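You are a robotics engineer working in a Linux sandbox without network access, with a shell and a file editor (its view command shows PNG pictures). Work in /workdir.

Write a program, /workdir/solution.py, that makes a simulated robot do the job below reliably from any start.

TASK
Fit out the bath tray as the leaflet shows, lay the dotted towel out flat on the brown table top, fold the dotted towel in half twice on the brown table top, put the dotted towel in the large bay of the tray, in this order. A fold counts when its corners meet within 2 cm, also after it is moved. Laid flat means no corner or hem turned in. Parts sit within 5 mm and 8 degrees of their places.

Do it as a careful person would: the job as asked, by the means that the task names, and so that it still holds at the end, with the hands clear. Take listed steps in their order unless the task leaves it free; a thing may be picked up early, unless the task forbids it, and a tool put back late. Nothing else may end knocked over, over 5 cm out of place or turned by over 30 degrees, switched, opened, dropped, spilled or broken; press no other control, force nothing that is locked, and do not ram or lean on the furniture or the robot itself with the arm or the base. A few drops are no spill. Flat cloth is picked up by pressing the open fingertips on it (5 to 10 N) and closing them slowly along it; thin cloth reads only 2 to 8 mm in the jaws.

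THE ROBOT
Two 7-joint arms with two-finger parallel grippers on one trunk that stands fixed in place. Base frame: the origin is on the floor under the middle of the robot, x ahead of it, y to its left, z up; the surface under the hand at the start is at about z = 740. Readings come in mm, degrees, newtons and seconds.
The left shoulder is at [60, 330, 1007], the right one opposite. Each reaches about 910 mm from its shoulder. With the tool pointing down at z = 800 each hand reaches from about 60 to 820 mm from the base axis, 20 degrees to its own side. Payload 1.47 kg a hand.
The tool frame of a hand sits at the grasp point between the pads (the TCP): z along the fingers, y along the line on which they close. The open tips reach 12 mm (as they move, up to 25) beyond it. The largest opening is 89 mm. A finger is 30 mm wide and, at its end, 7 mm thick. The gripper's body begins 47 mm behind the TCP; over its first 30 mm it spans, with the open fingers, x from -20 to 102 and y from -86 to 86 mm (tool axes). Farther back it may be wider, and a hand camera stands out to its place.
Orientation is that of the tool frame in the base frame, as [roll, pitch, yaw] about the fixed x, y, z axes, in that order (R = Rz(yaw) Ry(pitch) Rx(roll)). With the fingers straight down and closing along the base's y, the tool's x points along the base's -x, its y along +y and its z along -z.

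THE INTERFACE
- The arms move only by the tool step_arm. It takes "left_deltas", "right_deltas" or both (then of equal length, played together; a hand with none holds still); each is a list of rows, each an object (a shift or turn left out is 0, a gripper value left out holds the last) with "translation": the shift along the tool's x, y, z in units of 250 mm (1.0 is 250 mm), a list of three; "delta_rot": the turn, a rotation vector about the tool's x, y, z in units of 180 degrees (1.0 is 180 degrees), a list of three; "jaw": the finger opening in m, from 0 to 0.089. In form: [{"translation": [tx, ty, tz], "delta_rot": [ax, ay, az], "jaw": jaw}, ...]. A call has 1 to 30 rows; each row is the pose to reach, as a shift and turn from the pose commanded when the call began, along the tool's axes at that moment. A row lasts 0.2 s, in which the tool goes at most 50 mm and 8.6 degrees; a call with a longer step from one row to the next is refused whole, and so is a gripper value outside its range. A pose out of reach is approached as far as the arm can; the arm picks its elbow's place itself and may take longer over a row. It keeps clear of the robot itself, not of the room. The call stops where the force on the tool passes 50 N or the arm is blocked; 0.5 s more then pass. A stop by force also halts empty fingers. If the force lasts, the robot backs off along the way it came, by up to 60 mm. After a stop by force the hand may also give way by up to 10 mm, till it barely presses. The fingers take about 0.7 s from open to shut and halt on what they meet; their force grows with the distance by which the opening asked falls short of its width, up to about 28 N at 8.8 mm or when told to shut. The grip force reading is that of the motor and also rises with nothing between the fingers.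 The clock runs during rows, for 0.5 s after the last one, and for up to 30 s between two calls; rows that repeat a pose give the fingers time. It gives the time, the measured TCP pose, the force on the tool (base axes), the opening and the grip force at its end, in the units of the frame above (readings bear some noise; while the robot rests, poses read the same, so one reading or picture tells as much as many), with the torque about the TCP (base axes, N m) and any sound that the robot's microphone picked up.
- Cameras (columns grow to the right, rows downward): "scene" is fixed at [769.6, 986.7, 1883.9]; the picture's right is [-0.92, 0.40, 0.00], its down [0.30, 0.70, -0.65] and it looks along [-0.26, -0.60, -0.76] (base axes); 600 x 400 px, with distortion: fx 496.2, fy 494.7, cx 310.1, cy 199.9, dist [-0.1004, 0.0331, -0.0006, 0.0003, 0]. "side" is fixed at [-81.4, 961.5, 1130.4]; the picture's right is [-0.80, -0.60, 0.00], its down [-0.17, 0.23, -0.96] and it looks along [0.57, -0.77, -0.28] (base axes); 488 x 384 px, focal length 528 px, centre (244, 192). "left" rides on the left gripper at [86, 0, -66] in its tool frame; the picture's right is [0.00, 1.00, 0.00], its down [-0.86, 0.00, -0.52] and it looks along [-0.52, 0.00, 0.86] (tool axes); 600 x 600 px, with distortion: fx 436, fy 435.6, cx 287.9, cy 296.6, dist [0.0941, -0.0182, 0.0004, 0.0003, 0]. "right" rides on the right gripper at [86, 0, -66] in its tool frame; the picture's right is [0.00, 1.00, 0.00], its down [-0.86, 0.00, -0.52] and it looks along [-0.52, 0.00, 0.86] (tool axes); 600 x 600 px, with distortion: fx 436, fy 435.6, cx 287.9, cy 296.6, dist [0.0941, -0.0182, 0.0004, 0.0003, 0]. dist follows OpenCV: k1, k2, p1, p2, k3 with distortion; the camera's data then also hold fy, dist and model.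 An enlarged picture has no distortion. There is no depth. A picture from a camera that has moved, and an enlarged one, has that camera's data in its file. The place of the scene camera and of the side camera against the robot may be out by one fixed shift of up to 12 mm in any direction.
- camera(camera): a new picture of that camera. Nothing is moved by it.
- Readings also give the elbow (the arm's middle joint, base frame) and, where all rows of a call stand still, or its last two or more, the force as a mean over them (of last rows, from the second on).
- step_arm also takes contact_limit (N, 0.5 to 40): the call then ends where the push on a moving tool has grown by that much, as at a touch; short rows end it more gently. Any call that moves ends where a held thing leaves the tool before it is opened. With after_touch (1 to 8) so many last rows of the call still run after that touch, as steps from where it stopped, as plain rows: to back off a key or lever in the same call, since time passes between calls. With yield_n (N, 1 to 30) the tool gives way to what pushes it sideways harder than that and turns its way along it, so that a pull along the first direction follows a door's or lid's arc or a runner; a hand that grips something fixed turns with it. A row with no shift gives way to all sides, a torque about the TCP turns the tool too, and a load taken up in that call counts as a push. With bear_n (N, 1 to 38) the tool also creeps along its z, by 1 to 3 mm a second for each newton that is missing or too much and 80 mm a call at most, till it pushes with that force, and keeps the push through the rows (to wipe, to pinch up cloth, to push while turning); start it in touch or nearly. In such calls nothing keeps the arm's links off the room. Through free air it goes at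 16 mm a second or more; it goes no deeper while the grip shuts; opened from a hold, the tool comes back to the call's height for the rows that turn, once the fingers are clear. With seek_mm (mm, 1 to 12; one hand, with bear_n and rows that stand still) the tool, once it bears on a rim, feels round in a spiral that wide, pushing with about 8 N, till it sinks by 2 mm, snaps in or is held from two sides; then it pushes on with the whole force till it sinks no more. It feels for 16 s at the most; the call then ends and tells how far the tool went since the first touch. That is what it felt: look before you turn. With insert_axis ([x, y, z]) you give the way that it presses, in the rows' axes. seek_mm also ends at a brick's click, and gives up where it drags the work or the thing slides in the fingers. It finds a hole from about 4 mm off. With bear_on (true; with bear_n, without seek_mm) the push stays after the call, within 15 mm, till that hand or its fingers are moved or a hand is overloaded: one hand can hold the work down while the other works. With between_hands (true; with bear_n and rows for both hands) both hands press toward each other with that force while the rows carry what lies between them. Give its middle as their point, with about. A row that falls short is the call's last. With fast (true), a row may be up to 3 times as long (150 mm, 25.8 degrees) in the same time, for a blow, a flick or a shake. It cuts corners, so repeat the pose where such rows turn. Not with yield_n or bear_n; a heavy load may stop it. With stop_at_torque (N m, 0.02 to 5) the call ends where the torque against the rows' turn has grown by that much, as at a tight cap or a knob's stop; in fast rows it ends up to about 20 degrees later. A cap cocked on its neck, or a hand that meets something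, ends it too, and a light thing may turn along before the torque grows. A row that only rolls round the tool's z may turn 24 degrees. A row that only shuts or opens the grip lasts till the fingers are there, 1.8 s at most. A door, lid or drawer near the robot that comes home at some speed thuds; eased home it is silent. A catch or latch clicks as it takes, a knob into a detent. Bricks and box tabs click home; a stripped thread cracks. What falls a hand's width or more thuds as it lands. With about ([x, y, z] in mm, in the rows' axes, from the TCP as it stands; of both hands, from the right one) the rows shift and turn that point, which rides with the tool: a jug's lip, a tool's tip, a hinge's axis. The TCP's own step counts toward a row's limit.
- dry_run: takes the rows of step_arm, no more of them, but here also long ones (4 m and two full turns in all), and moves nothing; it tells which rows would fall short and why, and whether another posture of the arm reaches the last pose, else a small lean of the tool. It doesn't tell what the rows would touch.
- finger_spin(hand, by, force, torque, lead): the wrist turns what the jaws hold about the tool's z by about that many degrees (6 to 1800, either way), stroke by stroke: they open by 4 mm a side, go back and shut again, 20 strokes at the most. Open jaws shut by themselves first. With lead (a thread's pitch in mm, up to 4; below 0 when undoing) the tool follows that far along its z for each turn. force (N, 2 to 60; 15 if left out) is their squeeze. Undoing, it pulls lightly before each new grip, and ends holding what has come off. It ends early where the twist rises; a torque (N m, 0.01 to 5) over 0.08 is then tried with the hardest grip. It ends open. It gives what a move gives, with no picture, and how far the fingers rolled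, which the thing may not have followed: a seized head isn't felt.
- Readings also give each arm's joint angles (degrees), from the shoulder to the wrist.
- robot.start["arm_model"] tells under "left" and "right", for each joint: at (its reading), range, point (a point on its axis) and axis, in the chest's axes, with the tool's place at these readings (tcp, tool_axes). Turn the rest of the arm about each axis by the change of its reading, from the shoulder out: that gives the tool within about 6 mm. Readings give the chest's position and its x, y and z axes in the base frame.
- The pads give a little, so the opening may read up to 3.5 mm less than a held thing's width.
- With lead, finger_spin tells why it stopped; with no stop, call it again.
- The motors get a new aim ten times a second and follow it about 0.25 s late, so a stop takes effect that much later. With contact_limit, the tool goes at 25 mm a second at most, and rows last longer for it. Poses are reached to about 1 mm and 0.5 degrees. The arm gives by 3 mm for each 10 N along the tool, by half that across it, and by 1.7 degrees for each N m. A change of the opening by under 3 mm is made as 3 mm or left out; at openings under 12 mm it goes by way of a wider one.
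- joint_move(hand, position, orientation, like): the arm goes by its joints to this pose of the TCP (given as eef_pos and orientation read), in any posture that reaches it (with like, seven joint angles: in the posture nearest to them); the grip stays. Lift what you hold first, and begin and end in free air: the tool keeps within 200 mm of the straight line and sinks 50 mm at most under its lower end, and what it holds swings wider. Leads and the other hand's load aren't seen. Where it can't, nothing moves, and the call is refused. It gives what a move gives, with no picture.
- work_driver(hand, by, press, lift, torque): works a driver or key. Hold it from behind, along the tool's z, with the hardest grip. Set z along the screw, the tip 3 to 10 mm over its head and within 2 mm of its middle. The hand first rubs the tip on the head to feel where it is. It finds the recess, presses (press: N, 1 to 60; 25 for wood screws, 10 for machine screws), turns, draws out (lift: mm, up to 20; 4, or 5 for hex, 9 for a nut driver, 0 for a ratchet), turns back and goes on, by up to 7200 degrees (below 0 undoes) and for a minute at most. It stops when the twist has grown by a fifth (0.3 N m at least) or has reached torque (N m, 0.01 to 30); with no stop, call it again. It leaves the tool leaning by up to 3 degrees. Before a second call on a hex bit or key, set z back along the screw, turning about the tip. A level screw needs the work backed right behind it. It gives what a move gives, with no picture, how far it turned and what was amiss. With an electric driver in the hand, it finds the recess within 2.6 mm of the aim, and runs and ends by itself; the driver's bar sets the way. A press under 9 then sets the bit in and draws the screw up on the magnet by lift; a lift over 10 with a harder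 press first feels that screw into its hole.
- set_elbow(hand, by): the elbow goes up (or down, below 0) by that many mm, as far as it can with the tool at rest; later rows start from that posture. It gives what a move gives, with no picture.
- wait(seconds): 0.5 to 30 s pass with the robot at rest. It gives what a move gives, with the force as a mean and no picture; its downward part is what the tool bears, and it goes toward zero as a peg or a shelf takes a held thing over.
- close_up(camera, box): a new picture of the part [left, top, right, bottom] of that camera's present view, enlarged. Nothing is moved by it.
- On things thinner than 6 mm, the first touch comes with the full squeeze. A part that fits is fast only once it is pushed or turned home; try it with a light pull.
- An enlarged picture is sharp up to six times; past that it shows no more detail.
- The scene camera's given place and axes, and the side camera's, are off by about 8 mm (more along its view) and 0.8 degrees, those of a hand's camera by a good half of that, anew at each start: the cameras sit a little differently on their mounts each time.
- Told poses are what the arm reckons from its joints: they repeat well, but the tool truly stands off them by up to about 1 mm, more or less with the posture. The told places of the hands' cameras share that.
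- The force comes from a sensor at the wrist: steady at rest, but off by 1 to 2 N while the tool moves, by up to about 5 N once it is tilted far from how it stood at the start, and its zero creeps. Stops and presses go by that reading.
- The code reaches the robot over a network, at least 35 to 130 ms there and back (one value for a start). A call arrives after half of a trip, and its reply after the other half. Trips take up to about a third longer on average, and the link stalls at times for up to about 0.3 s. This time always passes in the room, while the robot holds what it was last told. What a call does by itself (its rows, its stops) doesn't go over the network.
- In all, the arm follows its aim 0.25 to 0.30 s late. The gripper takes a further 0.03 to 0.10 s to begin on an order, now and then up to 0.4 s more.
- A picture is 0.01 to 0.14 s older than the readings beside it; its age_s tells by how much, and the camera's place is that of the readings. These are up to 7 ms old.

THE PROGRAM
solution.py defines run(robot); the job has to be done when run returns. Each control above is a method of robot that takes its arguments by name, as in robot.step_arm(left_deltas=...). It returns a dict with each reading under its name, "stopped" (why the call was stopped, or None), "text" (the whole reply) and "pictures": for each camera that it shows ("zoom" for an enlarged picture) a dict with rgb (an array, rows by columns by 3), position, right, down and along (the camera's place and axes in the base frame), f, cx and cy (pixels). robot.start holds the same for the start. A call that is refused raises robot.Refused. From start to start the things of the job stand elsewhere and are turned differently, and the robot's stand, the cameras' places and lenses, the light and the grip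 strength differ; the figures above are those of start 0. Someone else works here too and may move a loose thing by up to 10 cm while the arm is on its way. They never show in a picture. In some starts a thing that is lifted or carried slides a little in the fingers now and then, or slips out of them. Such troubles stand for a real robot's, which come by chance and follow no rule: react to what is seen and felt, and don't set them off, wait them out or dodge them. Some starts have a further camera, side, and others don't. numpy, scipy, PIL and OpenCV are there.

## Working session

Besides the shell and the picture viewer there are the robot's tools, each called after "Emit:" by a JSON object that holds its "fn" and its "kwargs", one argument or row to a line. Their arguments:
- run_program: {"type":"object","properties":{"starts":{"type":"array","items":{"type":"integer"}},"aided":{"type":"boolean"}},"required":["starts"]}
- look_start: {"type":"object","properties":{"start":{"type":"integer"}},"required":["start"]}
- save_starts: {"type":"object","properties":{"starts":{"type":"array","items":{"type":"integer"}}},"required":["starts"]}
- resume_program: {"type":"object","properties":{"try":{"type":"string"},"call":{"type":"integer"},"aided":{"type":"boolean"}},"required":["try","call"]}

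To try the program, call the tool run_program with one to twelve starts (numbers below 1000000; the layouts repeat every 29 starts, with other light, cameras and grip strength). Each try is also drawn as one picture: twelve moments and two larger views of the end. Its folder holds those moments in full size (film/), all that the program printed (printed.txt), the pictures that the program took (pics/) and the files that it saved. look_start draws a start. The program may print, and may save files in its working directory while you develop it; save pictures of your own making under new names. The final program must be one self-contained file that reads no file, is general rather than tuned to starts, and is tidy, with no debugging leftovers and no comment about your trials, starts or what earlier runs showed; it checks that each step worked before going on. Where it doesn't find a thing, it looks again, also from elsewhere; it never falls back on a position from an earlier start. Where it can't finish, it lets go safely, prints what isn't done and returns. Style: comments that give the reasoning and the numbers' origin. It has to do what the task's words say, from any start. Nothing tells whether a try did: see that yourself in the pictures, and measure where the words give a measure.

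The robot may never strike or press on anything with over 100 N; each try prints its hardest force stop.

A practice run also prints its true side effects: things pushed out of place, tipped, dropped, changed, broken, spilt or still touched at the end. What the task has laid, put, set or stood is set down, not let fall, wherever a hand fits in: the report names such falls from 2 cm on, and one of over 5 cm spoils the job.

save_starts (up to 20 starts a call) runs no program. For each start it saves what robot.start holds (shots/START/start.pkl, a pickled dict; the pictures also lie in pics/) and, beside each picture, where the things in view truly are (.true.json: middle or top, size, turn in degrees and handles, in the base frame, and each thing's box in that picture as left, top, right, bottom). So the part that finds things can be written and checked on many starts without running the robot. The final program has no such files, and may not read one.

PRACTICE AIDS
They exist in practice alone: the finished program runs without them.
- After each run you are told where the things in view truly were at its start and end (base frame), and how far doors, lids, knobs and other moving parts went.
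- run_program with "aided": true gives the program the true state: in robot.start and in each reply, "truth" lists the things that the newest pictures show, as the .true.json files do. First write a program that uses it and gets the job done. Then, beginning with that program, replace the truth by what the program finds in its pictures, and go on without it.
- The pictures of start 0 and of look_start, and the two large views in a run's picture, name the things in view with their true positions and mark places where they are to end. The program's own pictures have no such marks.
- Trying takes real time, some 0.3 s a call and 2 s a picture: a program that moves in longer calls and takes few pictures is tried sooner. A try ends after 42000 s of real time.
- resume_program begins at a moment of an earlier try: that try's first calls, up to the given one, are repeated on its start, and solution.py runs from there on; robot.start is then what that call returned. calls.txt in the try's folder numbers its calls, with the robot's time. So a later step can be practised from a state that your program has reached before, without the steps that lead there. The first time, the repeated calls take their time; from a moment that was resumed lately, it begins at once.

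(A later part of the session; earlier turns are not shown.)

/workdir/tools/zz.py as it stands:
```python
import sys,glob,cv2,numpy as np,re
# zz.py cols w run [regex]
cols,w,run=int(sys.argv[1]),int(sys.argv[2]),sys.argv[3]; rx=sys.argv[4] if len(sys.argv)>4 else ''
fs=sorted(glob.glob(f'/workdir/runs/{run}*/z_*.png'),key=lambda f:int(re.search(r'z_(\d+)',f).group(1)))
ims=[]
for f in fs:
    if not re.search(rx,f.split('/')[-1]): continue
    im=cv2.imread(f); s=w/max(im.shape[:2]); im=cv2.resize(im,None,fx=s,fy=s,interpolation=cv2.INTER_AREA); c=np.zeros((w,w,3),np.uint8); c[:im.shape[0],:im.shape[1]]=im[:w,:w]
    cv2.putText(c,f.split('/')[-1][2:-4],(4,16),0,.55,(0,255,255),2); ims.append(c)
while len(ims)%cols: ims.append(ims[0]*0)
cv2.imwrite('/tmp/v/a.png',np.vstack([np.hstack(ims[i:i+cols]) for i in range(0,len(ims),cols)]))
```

```bash
cd /workdir && cat src/f_parts.py
```

```text
# ---------------------------------------------------------------------------------------------
# Fitting out the tray
# ---------------------------------------------------------------------------------------------

# The leaflet's steps in its order: the part, what it goes into, where its middle then is in
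# that thing's axes, and how deep it goes in.
LEAFLET_STEPS = ((STAND, TRAY, (47.1, 108, 10), 36),
                 (GREEN, STAND, (-HOLE_PITCH, 0, 20), 50),
                 (PLAIN, STAND, (0, 0, 20), 50),
                 (ORANGE, STAND, (HOLE_PITCH, 0, 20), 50),
                 (DISH, TRAY, (-78.4, 108, 10), 36),
                 (SOAP, DISH, (0, 0, 30), 8))

# How far below a part's top the fingertips go. It leaves some 22 mm of pad for a part that
# slides; the price is that the part sinks the last 2 to 10 mm into its seat by itself.
GRIP_DEPTH = {STAND: 23, DISH: 23, SOAP: 21, GREEN: 48, PLAIN: 48, ORANGE: 48}
HELD = (1, 1, 4, 0.3, 1.5, 0.5)         # how far a part may be from where the jaws took it


def carried(hand, grasp, part, goal):
    """The pose at which a part, taken with this grasp, stands at the goal."""
    spin = goal.axes @ part.axes.T
    place = goal.centre + spin @ (grasp[:3] - part.centre)
    return in_range(hand, pose_from(place, spin @ tool_axes(grasp), 0))


def settled(axes):
    """These axes, levelled so that the side that is lowest lies flat."""
    top = max([*axes.T, *-axes.T], key=lambda axis: axis[2])
    return Rotation.align_vectors([UP], [top])[0].as_matrix() @ axes


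def width_in_jaws(part, pose):
    return part.shape.size[abs(tool_axes(pose)[:, 1] @ part.axes).argmax()]


def backed_off(pose, distance):
    return shifted(pose, -distance * tool_axes(pose)[:, 2])


def hover_over(grasp):
    """Above the grasp, with the open fingertips higher than any part."""
    pose = backed_off(grasp, 45)
    return lifted_to(pose, max(pose[2], TABLE + 135))


class Fitter:
    """Puts the six parts into the tray.

    Only the right hand reaches the tray and mostly only the left one the parts, so the left
    hand sets each part down where the right one can take it.
    """

    def __init__(self, cell):
        self.cell = cell
        self.doubted = set()    # the parts that were once looked at anew for being unsure

    # Planning ----------------------------------------------------------------------------------

    def awkwardness(self, hand, pose, part, points):
        """A cost for having the open hand round a part at this pose; infinite if it cannot be."""
        if not (reachable(hand, pose) and reachable(hand, shifted(hover_over(pose), 50 * UP))):
            return np.inf
        opening = width_in_jaws(part, pose) + 14
        gap = min(clearance(pose, opening, points), clearance(hover_over(pose), OPEN, points),
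                  clearance(pose, opening, self.cell.leaflet, floor=False) - 10)
        on_cloth = clearance(pose, opening, self.cell.heap) < 3
        return np.inf if gap < 2 else (3 * max(14 - gap, 0) + 25 * on_cloth
                                       + 0.08 * abs(wrist_roll(hand, pose)))

    def grasps(self, hand, part, may_lean):
        """Costs and poses for taking an upright part, cheapest first."""
        shape = part.shape
        points = self.cell.obstacles(shape)
        spins = np.arange(0, 360, 90 if shape is SOAP and may_lean else shape.period or 15)
        pitches = range(-48, 49, 12) if may_lean else [0]
        rolls = range(-24, 25, 8) if may_lean and shape.period else [0]
        offsets = (0, 24, -24) if shape is STAND else [0]
        found = []
        for spin, pitch, roll, offset in grid(spins, pitches, rolls, offsets):
            axes = part.axes @ turn(UP * spin) @ turn([roll, 0, 0]) @ tool_axes([0] * 4 + [pitch, 0])
            pad = part.world([offset, 0, shape.size[2] / 2 - GRIP_DEPTH[shape] + 6])
            if shape in (STAND, DISH) and may_lean:
                pad[2] -= 8         # room to spare on the table, for the higher of two tilted pads
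            pose = in_range(hand, pose_from(pad, axes, 0))
            width = width_in_jaws(part, pose)
            pose = backed_off(pose, tip_length(width) - 6)
            lowest = hand_parts(pose, width)[0][:, 2].min() - part.skin[:, 2].min()
            pose[2] += max(3 - lowest, 0)
            cost = self.awkwardness(hand, pose, part, points)
            if cost < np.inf and lowest > -6:
                cost += abs(pitch) + 2 * abs(roll) + abs(offset) / 2 + width - shape.size[1]
                found.append((cost, pose))
        return sorted(found, key=lambda pair: pair[0])[:12]

    def cheapest(self, hand, grasps, part, goals, points):
        """The best pair of a grasp and one of these goals, or None."""
        best = (np.inf, None)
        for (cost, grasp), goal in itertools.product(grasps, goals):
            if cost < best[0]:
                cost += self.awkwardness(hand, carried(hand, grasp, part, goal), goal, points)
                best = min(best, (cost, (grasp, goal)), key=lambda pair: pair[0])
        return best[1]

    def plan_fitting(self, part, seat, base):
        goals = [seat.moved(0, UP * spin) for spin in range(0, 360, part.shape.period or 15)]
        points = self.cell.obstacles(part.shape, base, TRAY)
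        return self.cheapest('right', self.grasps('right', part, False)[:4], part, goals, points)

    def free_places(self, shape, rest, *hands):
        """Ways to put a part on bare table within reach of these hands, roomiest first."""
        cell = self.cell
        points = np.vstack([cell.obstacles(shape), cell.heap])
        tree = cKDTree(points[:, :2])
        spots = grid(np.arange(max(cell.table_edge + 45, 300), 720, 15), np.arange(-240, 600, 15))
        for hand in hands:
            spots = spots[norm(spots - shoulder(hand)[:2]) < 670]
        room = np.minimum(tree.query(spots)[0], spots[:, 0] - cell.table_edge + 10)
        merit = np.minimum(room, 115) - 0.04 * norm(spots - cell.things[TRAY].centre[:2])
        for spot in spots[np.argsort(-merit)[:60]]:
            for yaw in sorted(range(-150, 181, 30), key=abs):
                place = Thing.on_table(shape, spot, turn(UP * yaw) @ rest)
                outline = place.skin[:, :2]
                if tree.query(outline)[0].min() > 14 and outline[:, 0].min() > cell.table_edge + 15:
                    yield place

    def plan_hand_over(self, part, seat, base):
        points = self.cell.obstacles(part.shape)
        for hand in SIDE:
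            grasps = self.grasps(hand, part, True)
            for place in self.free_places(part.shape, UPRIGHT, hand, 'right') if grasps else ():
                plan = self.cheapest(hand, grasps, part, [place], points)
                if plan and self.plan_fitting(place, seat, base):
                    return hand, *plan
        raise Trouble(f'no hand can take the {part.shape.name} where it stands')

    def tippings(self, part, pitches=(45, 55, 35)):
        """Hands and grasps that give a fallen part a quarter turn, and how it then rests.

        It is turned about the line of the jaws, so where that cannot right it at once, it is
        first stood on end. The fingers come aslant, between its present top and the next one;
        from more nearly above they can only take it elsewhere.
        """
        shape = part.shape
        points = self.cell.obstacles(shape)
        rests = [settled(turn(quarter * axis) @ part.axes) for quarter in (90, -90)
                 for axis, size in zip(part.axes.T, shape.size) if abs(axis[2]) < 0.5 and size < 70]
        rests = ([rest for rest in rests if rest[2, 2] > 0.9]
                 or [rest for rest in rests if abs(rest[2, 0]) > 0.9])
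        inset = np.maximum(shape.size / 2 - GRIP_DEPTH[shape] + 10, 0)
        for spin, pitch, rest, hand in itertools.product((0, 180), pitches, rests, SIDE):
            next_top, tipped = part.axes @ rest[2], pitch > 30
            pad = part.world((part.axes[2] + tipped * rest[2]) * inset)
            pose = in_range(hand, [*pad, angle_of(next_top) + spin, *-pitch * next_top[:2]])
            pose = backed_off(pose, tip_length(width_in_jaws(part, pose)) - 2)
            after = Thing.on_table(shape, part.centre, rest if tipped else settled(part.axes))
            if (self.awkwardness(hand, pose, part, points) < np.inf
                    and clearance(carried(hand, pose, part, after), OPEN, SHOULDERS) > 2):
                yield hand, pose, after.axes

    def plan_tipping(self, part):
        points = np.vstack([self.cell.obstacles(part.shape), self.cell.heap])
        for hand, grasp, rest in [*self.tippings(part), *self.tippings(part, (0, 25, -25, -45))]:
            for place in self.free_places(part.shape, rest, hand):
                if (self.cheapest(hand, [(0, grasp)], part, [place], points)
                        and (place.is_upright or any(self.tippings(place)))):
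                    return hand, grasp, place
        raise Trouble(f'no hand can stand the {part.shape.name} up where it lies')

    # Handling ----------------------------------------------------------------------------------

    def forget(self, shape, why):
        self.cell.lost[shape] = self.cell.things.pop(shape).centre
        return Trouble(why)

    def pick(self, hand, part, grasp):
        """Look once more from just above, then take the part and lift it."""
        cell, shape = self.cell, part.shape
        cell.park(OTHER[hand])
        cell.travel(hand, hover_over(grasp), OPEN)
        if not cell.recheck(cell.look(hand), shape):
            raise self.forget(shape, f'the {shape.name} is no longer where it was')
        seen = cell.things[shape]
        if norm(seen.skin - part.skin).max() > 12:
            raise Trouble(f'the {shape.name} has moved')
        grasp, width = carried(hand, grasp, part, seen), width_in_jaws(part, grasp)
        points = np.vstack([cell.obstacles(shape), cell.heap])
        spare = next((gap for gap in (30, 22) if clearance(grasp, width + gap, points) > 4), 14)
        cell.grip(min(width + spare, OPEN), hand)
        cell.move({hand: backed_off(grasp, GRIP_DEPTH[shape] + 18)})
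        if cell.glide({hand: grasp}, step=5, contact_limit=8):
            raise self.forget(shape, f'the fingers met something on their way to the {shape.name}')
        # So close up a part may go unrecognised. The jaws tell if a bottle is gone, but not if
        # a long part has been shifted along them.
        if not cell.recheck(cell.look(hand), shape) and shape.period and shape not in self.doubted:
            self.doubted.add(shape)
            raise Trouble(f'the {shape.name} does not show between the fingers')
        if norm(cell.things[shape].centre - seen.centre) > 8:
            raise Trouble(f'the {shape.name} has moved between the fingers')
        cell.things[shape] = seen
        cell.grip(0, hand)
        if not -5 < cell.opening(hand) - width < 9:
            raise self.forget(shape, f'the jaws did not close on the {shape.name}')
        self.note_grip(hand, cell.things.pop(shape))
        cell.move({hand: shifted(cell.pose(hand), 22 * UP)})

    def note_grip(self, hand, part):
        """The jaws centre a part between them, and square a flat-sided one to themselves."""
        axes = self.cell.axes(hand)
        if part.period:
            across = part.axes[:, abs(axes[:, 1] @ part.axes).argmax()]
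            part = part.moved(0, UP * wrap(angle_of(axes[:, 1]) - angle_of(across), 180))
        centre = (part.centre - self.cell.place(hand)) @ axes
        if abs(axes[2, 1]) < 0.05:
            centre[1] = 0
        self.cell.loads[hand] = Thing(part.shape, centre, axes.T @ part.axes)

    def lower(self, hand, put, step):
        """Lower the load toward `put` till it bears; gives how far above `put` it stopped.

        A stop acts a good row late, and each millimetre too far presses with 3 N.
        """
        heights = np.arange(0, self.cell.place(hand)[2] - put[2] - step / 2, step)[::-1]
        path = [shifted(put, height * UP) for height in heights]
        self.cell.play({hand: path}, [None] * len(path), contact_limit=5)
        return self.cell.place(hand)[2] - put[2]

    def let_go(self, hand, part):
        """Open a little, rise along the fingers, and note where the part should now be."""
        cell = self.cell
        if cell.opening(hand) < 8:
            raise Trouble(f'the {part.shape.name} slipped out')
        cell.grip(min(cell.opening(hand) + 16, OPEN), hand)
        del cell.loads[hand]
        cell.things[part.shape] = part
        pose = cell.pose(hand)
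        cell.move({hand: [backed_off(pose, 45), hover_over(pose)]}, step=25)

    def set_down(self, hand, place):
        cell = self.cell
        put = carried(hand, cell.pose(hand), cell.load_at(hand, cell.pose(hand)), place)
        cell.travel(hand, shifted(put, 22 * UP))
        self.lower(hand, shifted(put, -2 * UP), 2.5)
        self.let_go(hand, place)

    def sight_seat(self, seat, base):
        """Measure the seat and the held part in one picture, so that the camera's error cancels.

        The picture is taken from over the large bay, as the part would hide its seat. Only the
        stand can be measured in the jaws: the other parts are glossy and mirror the tray.
        """
        cell = self.cell
        holder = cell.things[base]
        put = carried('right', cell.pose('right'), cell.load_at('right', cell.pose('right')), seat)
        cell.travel('right', shifted(put, cell.things[TRAY].axes @ [-10, -65, seat.sunk + 30]))
        view, part = cell.look('right'), cell.load_at('right', cell.pose('right'))
        if part.shape is STAND:
            slid = best_of(confirm(view, part.moved(-slide * UP), 2, freedom=HELD)
                           for slide in (0, 4, 8, 12, 16))
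            part = slid if is_sure(slid, 1.5) else part
        seen = confirm(view, holder, 3, cell.covers(base), STILL, 0.1)
        if not is_sure(seen):
            raise Trouble(f'the {base.name} is no longer where it was')
        return part, seat.riding(holder, seen)

    def insert(self, seat, base):
        """Put the right hand's part into its seat, which leaves under 1 mm of play a side."""
        cell = self.cell
        part, seat = self.sight_seat(seat, base)
        put = carried('right', cell.pose('right'), part, seat)
        mouth = put[2] + seat.sunk
        tips_clear = cell.things[base].skin[:, 2].max() + tip_length(cell.opening('right')) + 1
        put = lifted_to(put, max(put[2] - 1, tips_clear))
        cell.move({'right': lifted_to(put, mouth + 18)})
        # A part that has slid in the jaws reaches the bottom early, by 12 mm at the most.
        deep_enough = min(12, mouth - put[2] - 2)
        if self.lower('right', put, 2.5) > deep_enough:
            cell.call('step_arm', right_deltas=[{}] * 3, bear_n=4, seek_mm=4)
            if self.lower('right', put, 2.5) > 12:
                raise Trouble(f'the {part.shape.name} does not go in')
        self.let_go('right', seat)

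    # The steps ---------------------------------------------------------------------------------

    def seat(self, shape, base, place, depth):
        holder = self.cell.things[base]
        return Thing(shape, holder.world(place), holder.axes, depth)

    def is_seated(self, step):
        """Judge from slanting views, in which a part that sits high or askew seems shifted."""
        cell, (shape, base) = self.cell, step[:2]
        for heading in (165, 115):
            view = cell.view_tray(heading)
            seat = cell.things[shape] = self.seat(*step)
            part = confirm(view, seat, 10, cell.covers(shape), least=0.4)
            # What it sits in has some play of its own, and may have been nudged.
            holder = confirm(view, cell.things[base], 8, cell.covers(base), least=0.2)
            seats = [seat] + [seat.riding(cell.things[base], holder)] * bool(is_sure(holder))
            if is_sure(part, 0.7) and any(norm(part.centre - each.centre) < 4.5 for each in seats):
                return True
        cell.lost[shape] = cell.things.pop(shape).centre
        return False

    def advance(self, step):
        """Do the next thing for this step's part; tells if it is now in its seat."""
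        cell, (shape, base) = self.cell, step[:2]
        if shape not in cell.things:
            # It may have slipped out of the jaws right into its seat.
            if norm(cell.lost.get(shape, 0) - self.seat(*step).centre) < 99 and self.is_seated(step):
                return True
            cell.find(shape)
        part, seat = cell.things[shape], self.seat(*step)
        plan = part.is_upright and self.plan_fitting(part, seat, base)
        if plan:
            self.pick('right', part, plan[0])
            self.insert(plan[1], base)
            return self.is_seated(step)
        hand, grasp, spot = (self.plan_hand_over(part, seat, base) if part.is_upright
                             else self.plan_tipping(part))
        self.pick(hand, part, grasp)
        self.set_down(hand, spot)
        return False

    def put_aside(self, hand):
        """Set the hand's load down on the side that is now lowest."""
        pose = self.cell.pose(hand)
        part = self.cell.load_at(hand, pose)
        points = self.cell.obstacles()
        for place in self.free_places(part.shape, settled(part.axes), hand):
            if self.cheapest(hand, [(0, pose)], part, [place], points):
                return self.set_down(hand, place)
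        raise Trouble(f'there is no room to set the {part.shape.name} down')

    def recover(self):
        """Empty the hands and lift them clear."""
        cell = self.cell
        for hand in SIDE:
            if hand in cell.loads:
                cell.grip(0, hand)
                if cell.opening(hand) > 8:
                    self.put_aside(hand)
                else:
                    cell.lost[cell.loads.pop(hand).shape] = cell.place(hand)
            if cell.place(hand)[2] < TABLE + 130:
                cell.grip(min(cell.opening(hand) + 14, OPEN), hand)
                cell.glide({hand: hover_over(cell.pose(hand))})

    def fit(self, step):
        troubled = False
        for _ in range(10):
            try:
                if troubled:
                    self.recover()
                    self.cell.view_tray()
                troubled = False
                if self.advance(step):
                    return True
            except TROUBLES as trouble:
                print(f'Trying again: {trouble}.')
                troubled = True
        with contextlib.suppress(*TROUBLES):
            self.recover()
        return False

    def fit_out(self):
        """Follow the leaflet's steps; gives the parts that could not be fitted."""
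        left_out = []
        for step in LEAFLET_STEPS:
            if step[1] in left_out or not self.fit(step):
                left_out.append(step[0])
        return left_out
```

```bash
cd /workdir && grep -E "PEEK|stray|side |TOP|Trying|> (stow|swivel|inspect|fold)" runs/045_start240/log.txt | cut -c1-210 | tail -30; python3 tools/zz.py 4 400 045_start240 'held|let'; ls runs/045_start240/
```

```text
[17 700s 91r] PEEK held [[682,-79,748],[367,-68,764],[370,325,762],[687,329,750]] {right:[383,-57,743],left:[382,318,743]}
[22 709s 164r]   stray [2.6,3.8] mate [417.9,-52.1] [[419,-50,741],[528,-46,865],[528,344,871],[426,359,741]]
[23 709s 167r]   stray [5.0,9.8] mate [420.3,361.9] [[419,-50,741],[528,-46,865],[528,344,871],[426,359,741]]
[25 712s 196r] PEEK laid [[419,-50,741],[425,-43,771],[427,354,770],[423,359,741]] {right:[441,-32,750],left:[440,347,751]}
[29 714s 213r] PEEK opened [[419,-50,741],[432,-44,773],[435,348,772],[423,359,741]] {}
[33 716s 222r] PEEK out [[419,-50,741],[420,-46,751],[423,360,746],[423,360,741]] {}
[37 718s 226r] PEEK let [[419,-50,741],[420,-46,751],[423,360,746],[423,360,741]] {}
[39 718s 227r] > fold_again
[43 725s 235r] TOP view10 area 0.512 [[419,-50,741],[420,-46,751],[423,360,746],[423,360,741]] open 0.52 top 751.0  frame [[418,-49],[422,360],[576,-55],[581,361]] sides [158,159,409,416] blunt [1,0,2,1] tips [
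[50 744s 275r]   side [362.3,-45.6] [0.0,3.8] [[376,-41,712],[359,-39,727],[433,363,745],[432,363,741]]
[55 757s 346r]   side [500.3,-72.2] [0.0,-22.9] [[382,-32,758],[376,-41,768],[429,360,745],[429,360,741]]
[60 766s 423r] PEEK held [[382,-32,758],[376,-41,768],[430,354,745],[430,354,741]] {right:[372,-22,743],left:[500,-14,759]}
[64 771s 458r]   stray [-11.2,-19.6] mate [424.1,65.4] [[454,-83,907],[448,-86,919],[424,62,745],[424,62,741]]
[66 774s 482r] PEEK laid [[453,9,807],[447,9,819],[424,62,745],[424,62,741]] {right:[442,9,792],left:[554,21,753]}
[70 776s 500r] PEEK opened [[453,9,807],[447,9,819],[424,62,745],[424,62,741]] {right:[442,9,792]}
[74 778s 515r] PEEK out [[453,9,807],[447,9,819],[424,62,745],[424,62,741]] {right:[442,9,792]}
[78 779s 531r] PEEK let [[453,9,807],[447,9,819],[424,62,745],[424,62,741]] {right:[442,9,792]}
[83 786s 581r] PEEK laid [[442,43,768],[436,51,775],[424,62,745],[424,62,741]] {right:[432,32,752]}
[87 788s 600r] PEEK opened [[448,29,787],[437,44,782],[424,62,745],[424,62,741]] {}
[91 790s 611r] PEEK out [[424,52,759],[424,62,745],[424,62,744],[423,62,741]] {}
[95 792s 614r] PEEK let [[424,52,759],[424,62,745],[424,62,744],[423,62,741]] {}
[102 807s 640r] > stow
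[104 810s 643r] TOP view23 area 0.263 [[423,52,759],[424,63,745],[424,63,743],[424,63,741]] open 0.27 top 759.0  frame [[437,-141],[418,61],[594,-129],[583,76]] sides [157,166,203,206] blunt [0,6,0,3] tips [<C+
[104 810s 643r] > swivel [508.0,-33.4] [520.3,-1.9] 94.4 747.6
[110 826s 676r] > stow
[113 833s 682r] TOP view24 area 0.263 [[610,78,758],[619,76,745],[618,76,743],[618,77,741]] open 0.27 top 758.0  frame [[421,-87],[413,70],[624,-83],[616,83]] sides [203,204,158,166] blunt [0,0,3,5] tips [<C+ 6
[123 858s 722r]   side [362.3,68.3] [0.0,-1.9] [[557,76,757],[566,74,745],[566,74,743],[566,74,741]]
[126 865s 747r] PEEK held [[553,76,758],[564,74,745],[565,73,743],[565,74,741]] {right:[392,-9,743]}
[132 879s 828r] > inspect
[134 884s 832r] TOP view28 area 0.263 [[492,-256,747],[480,-266,751],[476,-270,752],[481,-272,762]] open 0.27 top 762.0  frame [[492,-429],[475,-264],[695,-413],[684,-255]] sides [203,209,166,158] blunt [1,6,2,
calls.txt
film
film.png
log.txt
pics
printed.txt
solution.py
state.pkl
views
z_126held_side.png
z_17held_side.png
z_25laid_side.png
z_29opened_side.png
z_33out_side.png
z_37let_side.png
z_60held_side.png
z_66laid_side.png
z_70opened_side.png
z_74out_side.png
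z_78let_side.png
z_83laid_side.png
z_87opened_side.png
z_91out_side.png
z_95let_side.png
```

View /workdir/runs/045_start240/film.png

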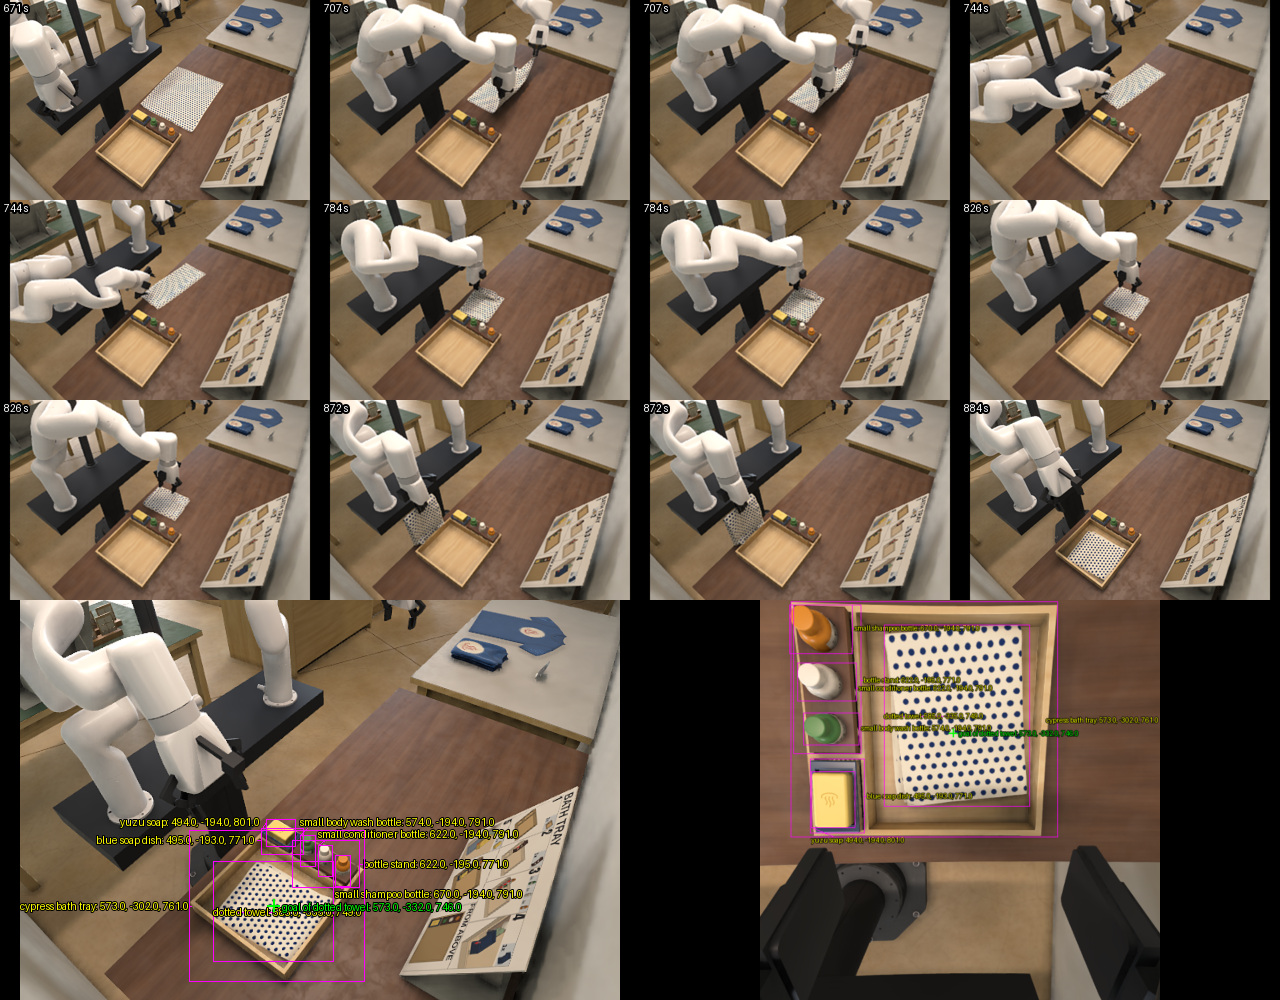

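```bash
cd /workdir; wc -l runs/045_start240/calls.txt; sed -n '1,3p;418,450p' runs/045_start240/calls.txt | cut -c1-110; sed -n '/^\[113 /,$p' runs/045_start240/log.txt | cut -c1-170
```

```text
444 runs/045_start240/calls.txt
1 1.2 s step_arm
2 4.6 s joint_move
3 8.2 s joint_move
418 819.6 s step_arm
419 824.8 s step_arm
420 825.8 s step_arm
421 828.6 s step_arm
422 832.8 s step_arm
423 832.8 s camera
424 837.5 s step_arm
425 840.7 s step_arm
426 840.7 s camera
427 843.9 s step_arm
428 844.8 s step_arm
429 846.9 s step_arm
430 849.6 s step_arm
431 850.8 s step_arm
432 857.5 s step_arm
433 857.5 s camera
434 861.1 s step_arm
435 865.3 s step_arm
436 865.4 s camera
437 865.4 s camera
438 865.5 s close_up
439 872.1 s step_arm
440 875.8 s step_arm
441 876.8 s step_arm
442 879.4 s step_arm
443 883.5 s step_arm
444 883.6 s camera
[113 833s 682r]   look left view24
[113 833s 682r]   tops [<C+ 616,81 a-135 s0.93 f1.0>,<C- 526,-90 a77 s0.73 f0.3>,<C- 422,73 a-40 s0.80 f0.0>]
[113 833s 682r] TOP view24 area 0.263 [[610,78,758],[619,76,745],[618,76,743],[618,77,741]] open 0.27 top 758.0  frame [[421,-87],[413,70],[624,-83],[616,83]] sides [203,
[114 838s 686r]   . step_ l14 [382.6,589.9,1018.0,259.8,-0.1,-0.5] F[-0.4,0.0,-0.3] w88.9 g0 q[-38,-12,0,121,0,71,41]
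[115 841s 688r]   . step_ r8 [645.9,-242.2,978.6,-194.9,0.1,-0.0] F[0.6,-0.1,0.2] w88.9 g0 q[4,24,6,84,-2,73,25]
[116 841s 689r]   look right view25
[116 841s 689r]   confirm view25 <tray [573.4,-301.7,761.0] y-0.6 t0.0 s1.44> shift [-1.4,-1.7,-0.0] true[573.0,-302.0,761.0] y-1.0 t0
[116 841s 689r]   recheck True <tray [574.9,-299.9,761.0] y0.0 t0.0 s-1.00> true[573.0,-302.0,761.0] y-1.0 t0
[116 841s 689r] > take_by_faces [<pt 413,70 a-45 s1.00 f1.0>] [right:S[<pt 366,-9 a3 s1.00 f1.0>,-1] l45 b26] 747.6
[116 841s 689r] > slide {right:<pt 463,-7 a3 s1.00 f1.0>} {right:[[-53.8,0.0]]} 747.6 0
[117 844s 692r]   . step_ r10 [463.5,-6.3,829.1,-267.6,0.0,-0.1] F[0.6,0.2,0.3] w0.0 g21 q[33,19,6,116,-3,45,128]
[118 845s 692r]   . step_ r1 [462.8,-7.3,787.9,-267.5,-0.1,-0.1] F[0.7,-0.1,0.1] w0.0 g20 q[34,24,5,118,-4,39,129]
[119 847s 699r]   . step_ r6 [463.9,-6.1,768.2,-267.5,0.0,-0.1] F[0.3,-0.6,1.9] w0.0 g20 q[34,27,5,117,-4,36,129]
[119 847s 699r]   . stopped: stopped in row 6 (right hand): the force on the tool changed by as much as was asked; the 
[120 850s 714r]   . step_ r11 [408.5,-6.7,782.6,-267.5,-0.0,0.2] F[0.2,-0.1,-0.3] w0.0 g20 q[37,18,6,127,-3,34,132]
[121 851s 715r]   . step_ r2 [409.8,-7.4,858.3,-267.5,-0.0,0.2] F[0.6,0.2,0.0] w0.0 g20 q[36,9,7,125,-1,46,131]
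[122 858s 720r]   . step_ r30 [381.0,-7.5,849.4,-87.5,45.2,1.7] F[0.7,0.2,1.8] w88.9 g0 q[41,2,14,145,-87,35,38]
[123 858s 722r]   look right view26
[123 858s 722r]   side [362.3,68.3] [0.0,-1.9] [[557,76,757],[566,74,745],[566,74,743],[566,74,741]]
[124 861s 727r]   . step_ r15 [414.6,-8.9,788.1,-87.7,44.9,2.1] F[0.8,-0.2,1.9] w88.9 g0 q[38,15,12,138,-103,35,51]
[125 865s 745r]   . step_ r16 [375.0,-9.7,765.3,-87.1,45.1,2.2] F[1.6,0.4,3.8] w4.9 g25 q[41,17,15,142,-104,39,58]
[125 865s 745r] > take
[126 865s 747r]   look right view27
[126 865s 747r] PEEK held [[553,76,758],[564,74,745],[565,73,743],[565,74,741]] {right:[392,-9,743]}
[128 865s 749r]   . close
[129 872s 791r]   . step_ r30 [421.9,-335.8,960.4,-89.9,-0.2,-0.1] F[0.0,0.2,0.0] w4.5 g24 q[-1,-20,0,138,0,62,-91]
[130 876s 816r]   . step_ r12 [643.1,-336.9,808.3,-90.3,-14.7,-0.0] F[0.6,-0.1,-0.1] w4.5 g25 q[-1,44,0,78,0,73,-90]
[131 877s 821r]   . step_ r1 [644.0,-336.1,808.4,-90.3,-14.7,-0.0] F[0.8,-0.2,-0.1] w26.2 g0 q[-1,44,0,78,0,73,-90]
[132 879s 828r]   . step_ r6 [660.4,-336.1,875.2,-89.8,-15.3,-0.1] F[0.6,-0.3,-0.4] w26.2 g0 q[-1,45,1,65,-1,85,-90]
[132 879s 828r] > inspect
[133 884s 831r]   . step_ r17 [499.8,-329.9,1041.3,-180.0,21.0,-0.1] F[0.8,0.0,1.0] w88.9 g0 q[4,-23,-4,134,-2,48,2]
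[134 884s 832r]   look right view28
[134 884s 832r]   tops [<C- 478,-271 a-40 s1.00 f0.6>,<C- 660,-251 a-107 s0.81 f0.3>]
[134 884s 832r] TOP view28 area 0.263 [[492,-256,747],[480,-266,751],[476,-270,752],[481,-272,762]] open 0.27 top 762.0  frame [[492,-429],[475,-264],[695,-413],[684,-255
[134 884s 832r] END
```

```bash
cd /workdir && for r in 038_start237 038_start246; do echo == $r; sed -n '1,/FITTED/p' runs/$r/log.txt | grep -E "Trying|SEATED|> (pick|set_down|insert|plan_tip|examine)|examined|stopped" | grep -v "contact_limit\|grown" | sed 's/ [0-9]*s [0-9]*r\]/]/' | cut -c1-190 | awk '/ORANGE|orange|dish|soap|Trying/' | tail -42; done
```

```text
== 038_start237
[97] Trying again: the move was stopped: stopped in row 6 (right hand): the held thing left the tool; the commanded pose is now the measured one.
[125] > pick left <orange bottle [676.0,238.3,785.0] y0.0 t0.0 s-1.00> [676.0,238.3,806.6,165.0,0.0,0.0]
[134] > set_down left <orange bottle [449.2,135.0,785.0] y0.0 t0.0 s-1.00>
[138] > pick right <orange bottle [449.2,135.0,785.0] y0.0 t0.0 s-1.00> [449.2,135.0,806.6,-135.0,0.0,0.0]
[147] > insert <orange bottle [619.9,-291.8,791.0] y-45.2 t0.0 s-1.00> bottle stand
[155] SEATED <orange bottle [619.9,-291.8,791.0] y-0.2 t0.0 s-1.00> true[619.0,-290.0,791.0] y99.0 t0
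[155] > pick left <soap dish [786.4,185.5,765.0] y68.9 t0.0 s-1.00> [784.3,186.3,781.1,248.9,7.5,-2.9]
[162] Trying again: the soap dish does not show between the fingers.
[167] > pick left <soap dish [786.8,185.3,765.0] y68.9 t0.0 s1.14> [784.6,186.1,781.1,248.9,7.5,-2.9]
[170] Trying again: the soap dish has moved.
[173] Trying again: no hand can take the soap dish where it stands.
[175] Trying again: no hand can take the soap dish where it stands.
[177] Trying again: no hand can take the soap dish where it stands.
[179] Trying again: no hand can take the soap dish where it stands.
[181] Trying again: no hand can take the soap dish where it stands.
[183] Trying again: no hand can take the soap dish where it stands.
[185] Trying again: no hand can take the soap dish where it stands.
[187] Trying again: no hand can take the soap dish where it stands.
== 038_start246
[114] > set_down left <orange bottle [505.5,-105.0,785.0] y0.0 t0.0 s-1.00>
[118] > pick right <orange bottle [505.5,-105.0,785.0] y0.0 t0.0 s-1.00> [505.5,-105.0,806.6,-150.0,0.0,0.0]
[127] > insert <orange bottle [570.1,-242.5,791.0] y-15.4 t0.0 s-1.00> bottle stand
[135] SEATED <orange bottle [570.1,-242.5,791.0] y-0.4 t0.0 s-1.00> true[571.0,-242.0,791.0] y-57.0 t0
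[135] > pick left <soap dish [463.2,437.8,765.0] y-42.8 t0.0 s-1.00> [463.2,437.8,781.3,137.2,0.0,0.0]
[144] > set_down left <soap dish [505.5,-105.0,765.0] y0.0 t0.0 s-1.00>
[148] > pick right <soap dish [505.5,-105.0,765.0] y0.0 t0.0 s-1.00> [505.5,-105.0,789.3,-180.0,0.0,0.0]
[157] > insert <soap dish [396.2,-241.3,771.0] y179.6 t0.0 s-1.00> tray
[157] Trying again: there is no clear way for the right hand.
[158] > set_down right <soap dish [505.5,-105.0,765.0] y-0.1 t0.0 s-1.00>
[164] > pick right <soap dish [505.5,-105.0,765.0] y-0.1 t0.0 s-1.00> [505.5,-105.0,789.3,-180.1,0.0,-0.0]
[172] > insert <soap dish [396.2,-241.3,771.0] y179.6 t0.0 s-1.00> tray
[172] Trying again: there is no clear way for the right hand.
[173] > set_down right <soap dish [505.5,-105.0,765.0] y-0.3 t0.0 s-1.00>
[179] > pick right <soap dish [505.5,-105.0,765.0] y-0.3 t0.0 s-1.00> [505.5,-105.0,789.3,-180.3,-0.0,0.0]
[187] > insert <soap dish [396.2,-241.3,771.0] y179.6 t0.0 s-1.00> tray
[187] Trying again: there is no clear way for the right hand.
[188] > set_down right <soap dish [505.5,-105.0,765.0] y-0.8 t0.0 s-1.00>
[194] > pick right <soap dish [505.5,-105.0,765.0] y-0.8 t0.0 s-1.00> [505.5,-105.0,789.3,-180.8,-0.0,-0.0]
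[202] > insert <soap dish [396.2,-241.3,771.0] y179.6 t0.0 s-1.00> tray
[202] Trying again: there is no clear way for the right hand.
[203] > set_down right <soap dish [505.5,-105.0,765.0] y-0.7 t0.0 s-1.00>
[209] > pick right <soap dish [505.5,-105.0,765.0] y-0.7 t0.0 s-1.00> [505.5,-105.0,789.3,-180.7,0.0,-0.0]
[217] > insert <soap dish [396.2,-241.3,771.0] y179.6 t0.0 s-1.00> tray
[217] Trying again: there is no clear way for the right hand.
[218] > set_down right <soap dish [505.5,-105.0,765.0] y-1.1 t0.0 s-1.00>
[224] > pick right <soap dish [505.5,-105.0,765.0] y-1.1 t0.0 s-1.00> [505.5,-105.0,789.3,-181.1,-0.0,0.0]
[232] > insert <soap dish [396.2,-241.3,771.0] y179.6 t0.0 s-1.00> tray
[232] Trying again: there is no clear way for the right hand.
[233] > set_down right <soap dish [505.5,-105.0,765.0] y-1.2 t0.0 s-1.00>
[239] > pick right <soap dish [505.5,-105.0,765.0] y-1.2 t0.0 s-1.00> [505.5,-105.0,789.3,-181.2,-0.0,-0.0]
[247] > insert <soap dish [396.2,-241.3,771.0] y179.6 t0.0 s-1.00> tray
[247] Trying again: there is no clear way for the right hand.
[248] > set_down right <soap dish [505.5,-105.0,765.0] y-1.1 t0.0 s-1.00>
[254] > pick right <soap dish [505.5,-105.0,765.0] y-1.1 t0.0 s-1.00> [505.5,-105.0,789.3,-181.1,-0.0,0.0]
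[262] > insert <soap dish [396.2,-241.3,771.0] y179.6 t0.0 s-1.00> tray
[262] Trying again: there is no clear way for the right hand.
[263] > set_down right <soap dish [505.5,-105.0,765.0] y-1.0 t0.0 s-1.00>
[269] > pick right <soap dish [505.5,-105.0,765.0] y-1.0 t0.0 s-1.00> [505.5,-105.0,789.3,-181.0,0.0,-0.0]
[277] > insert <soap dish [396.2,-241.3,771.0] y179.6 t0.0 s-1.00> tray
[277] Trying again: there is no clear way for the right hand.
[278] > set_down right <soap dish [505.5,-105.0,765.0] y-1.6 t0.0 s-1.00>
```

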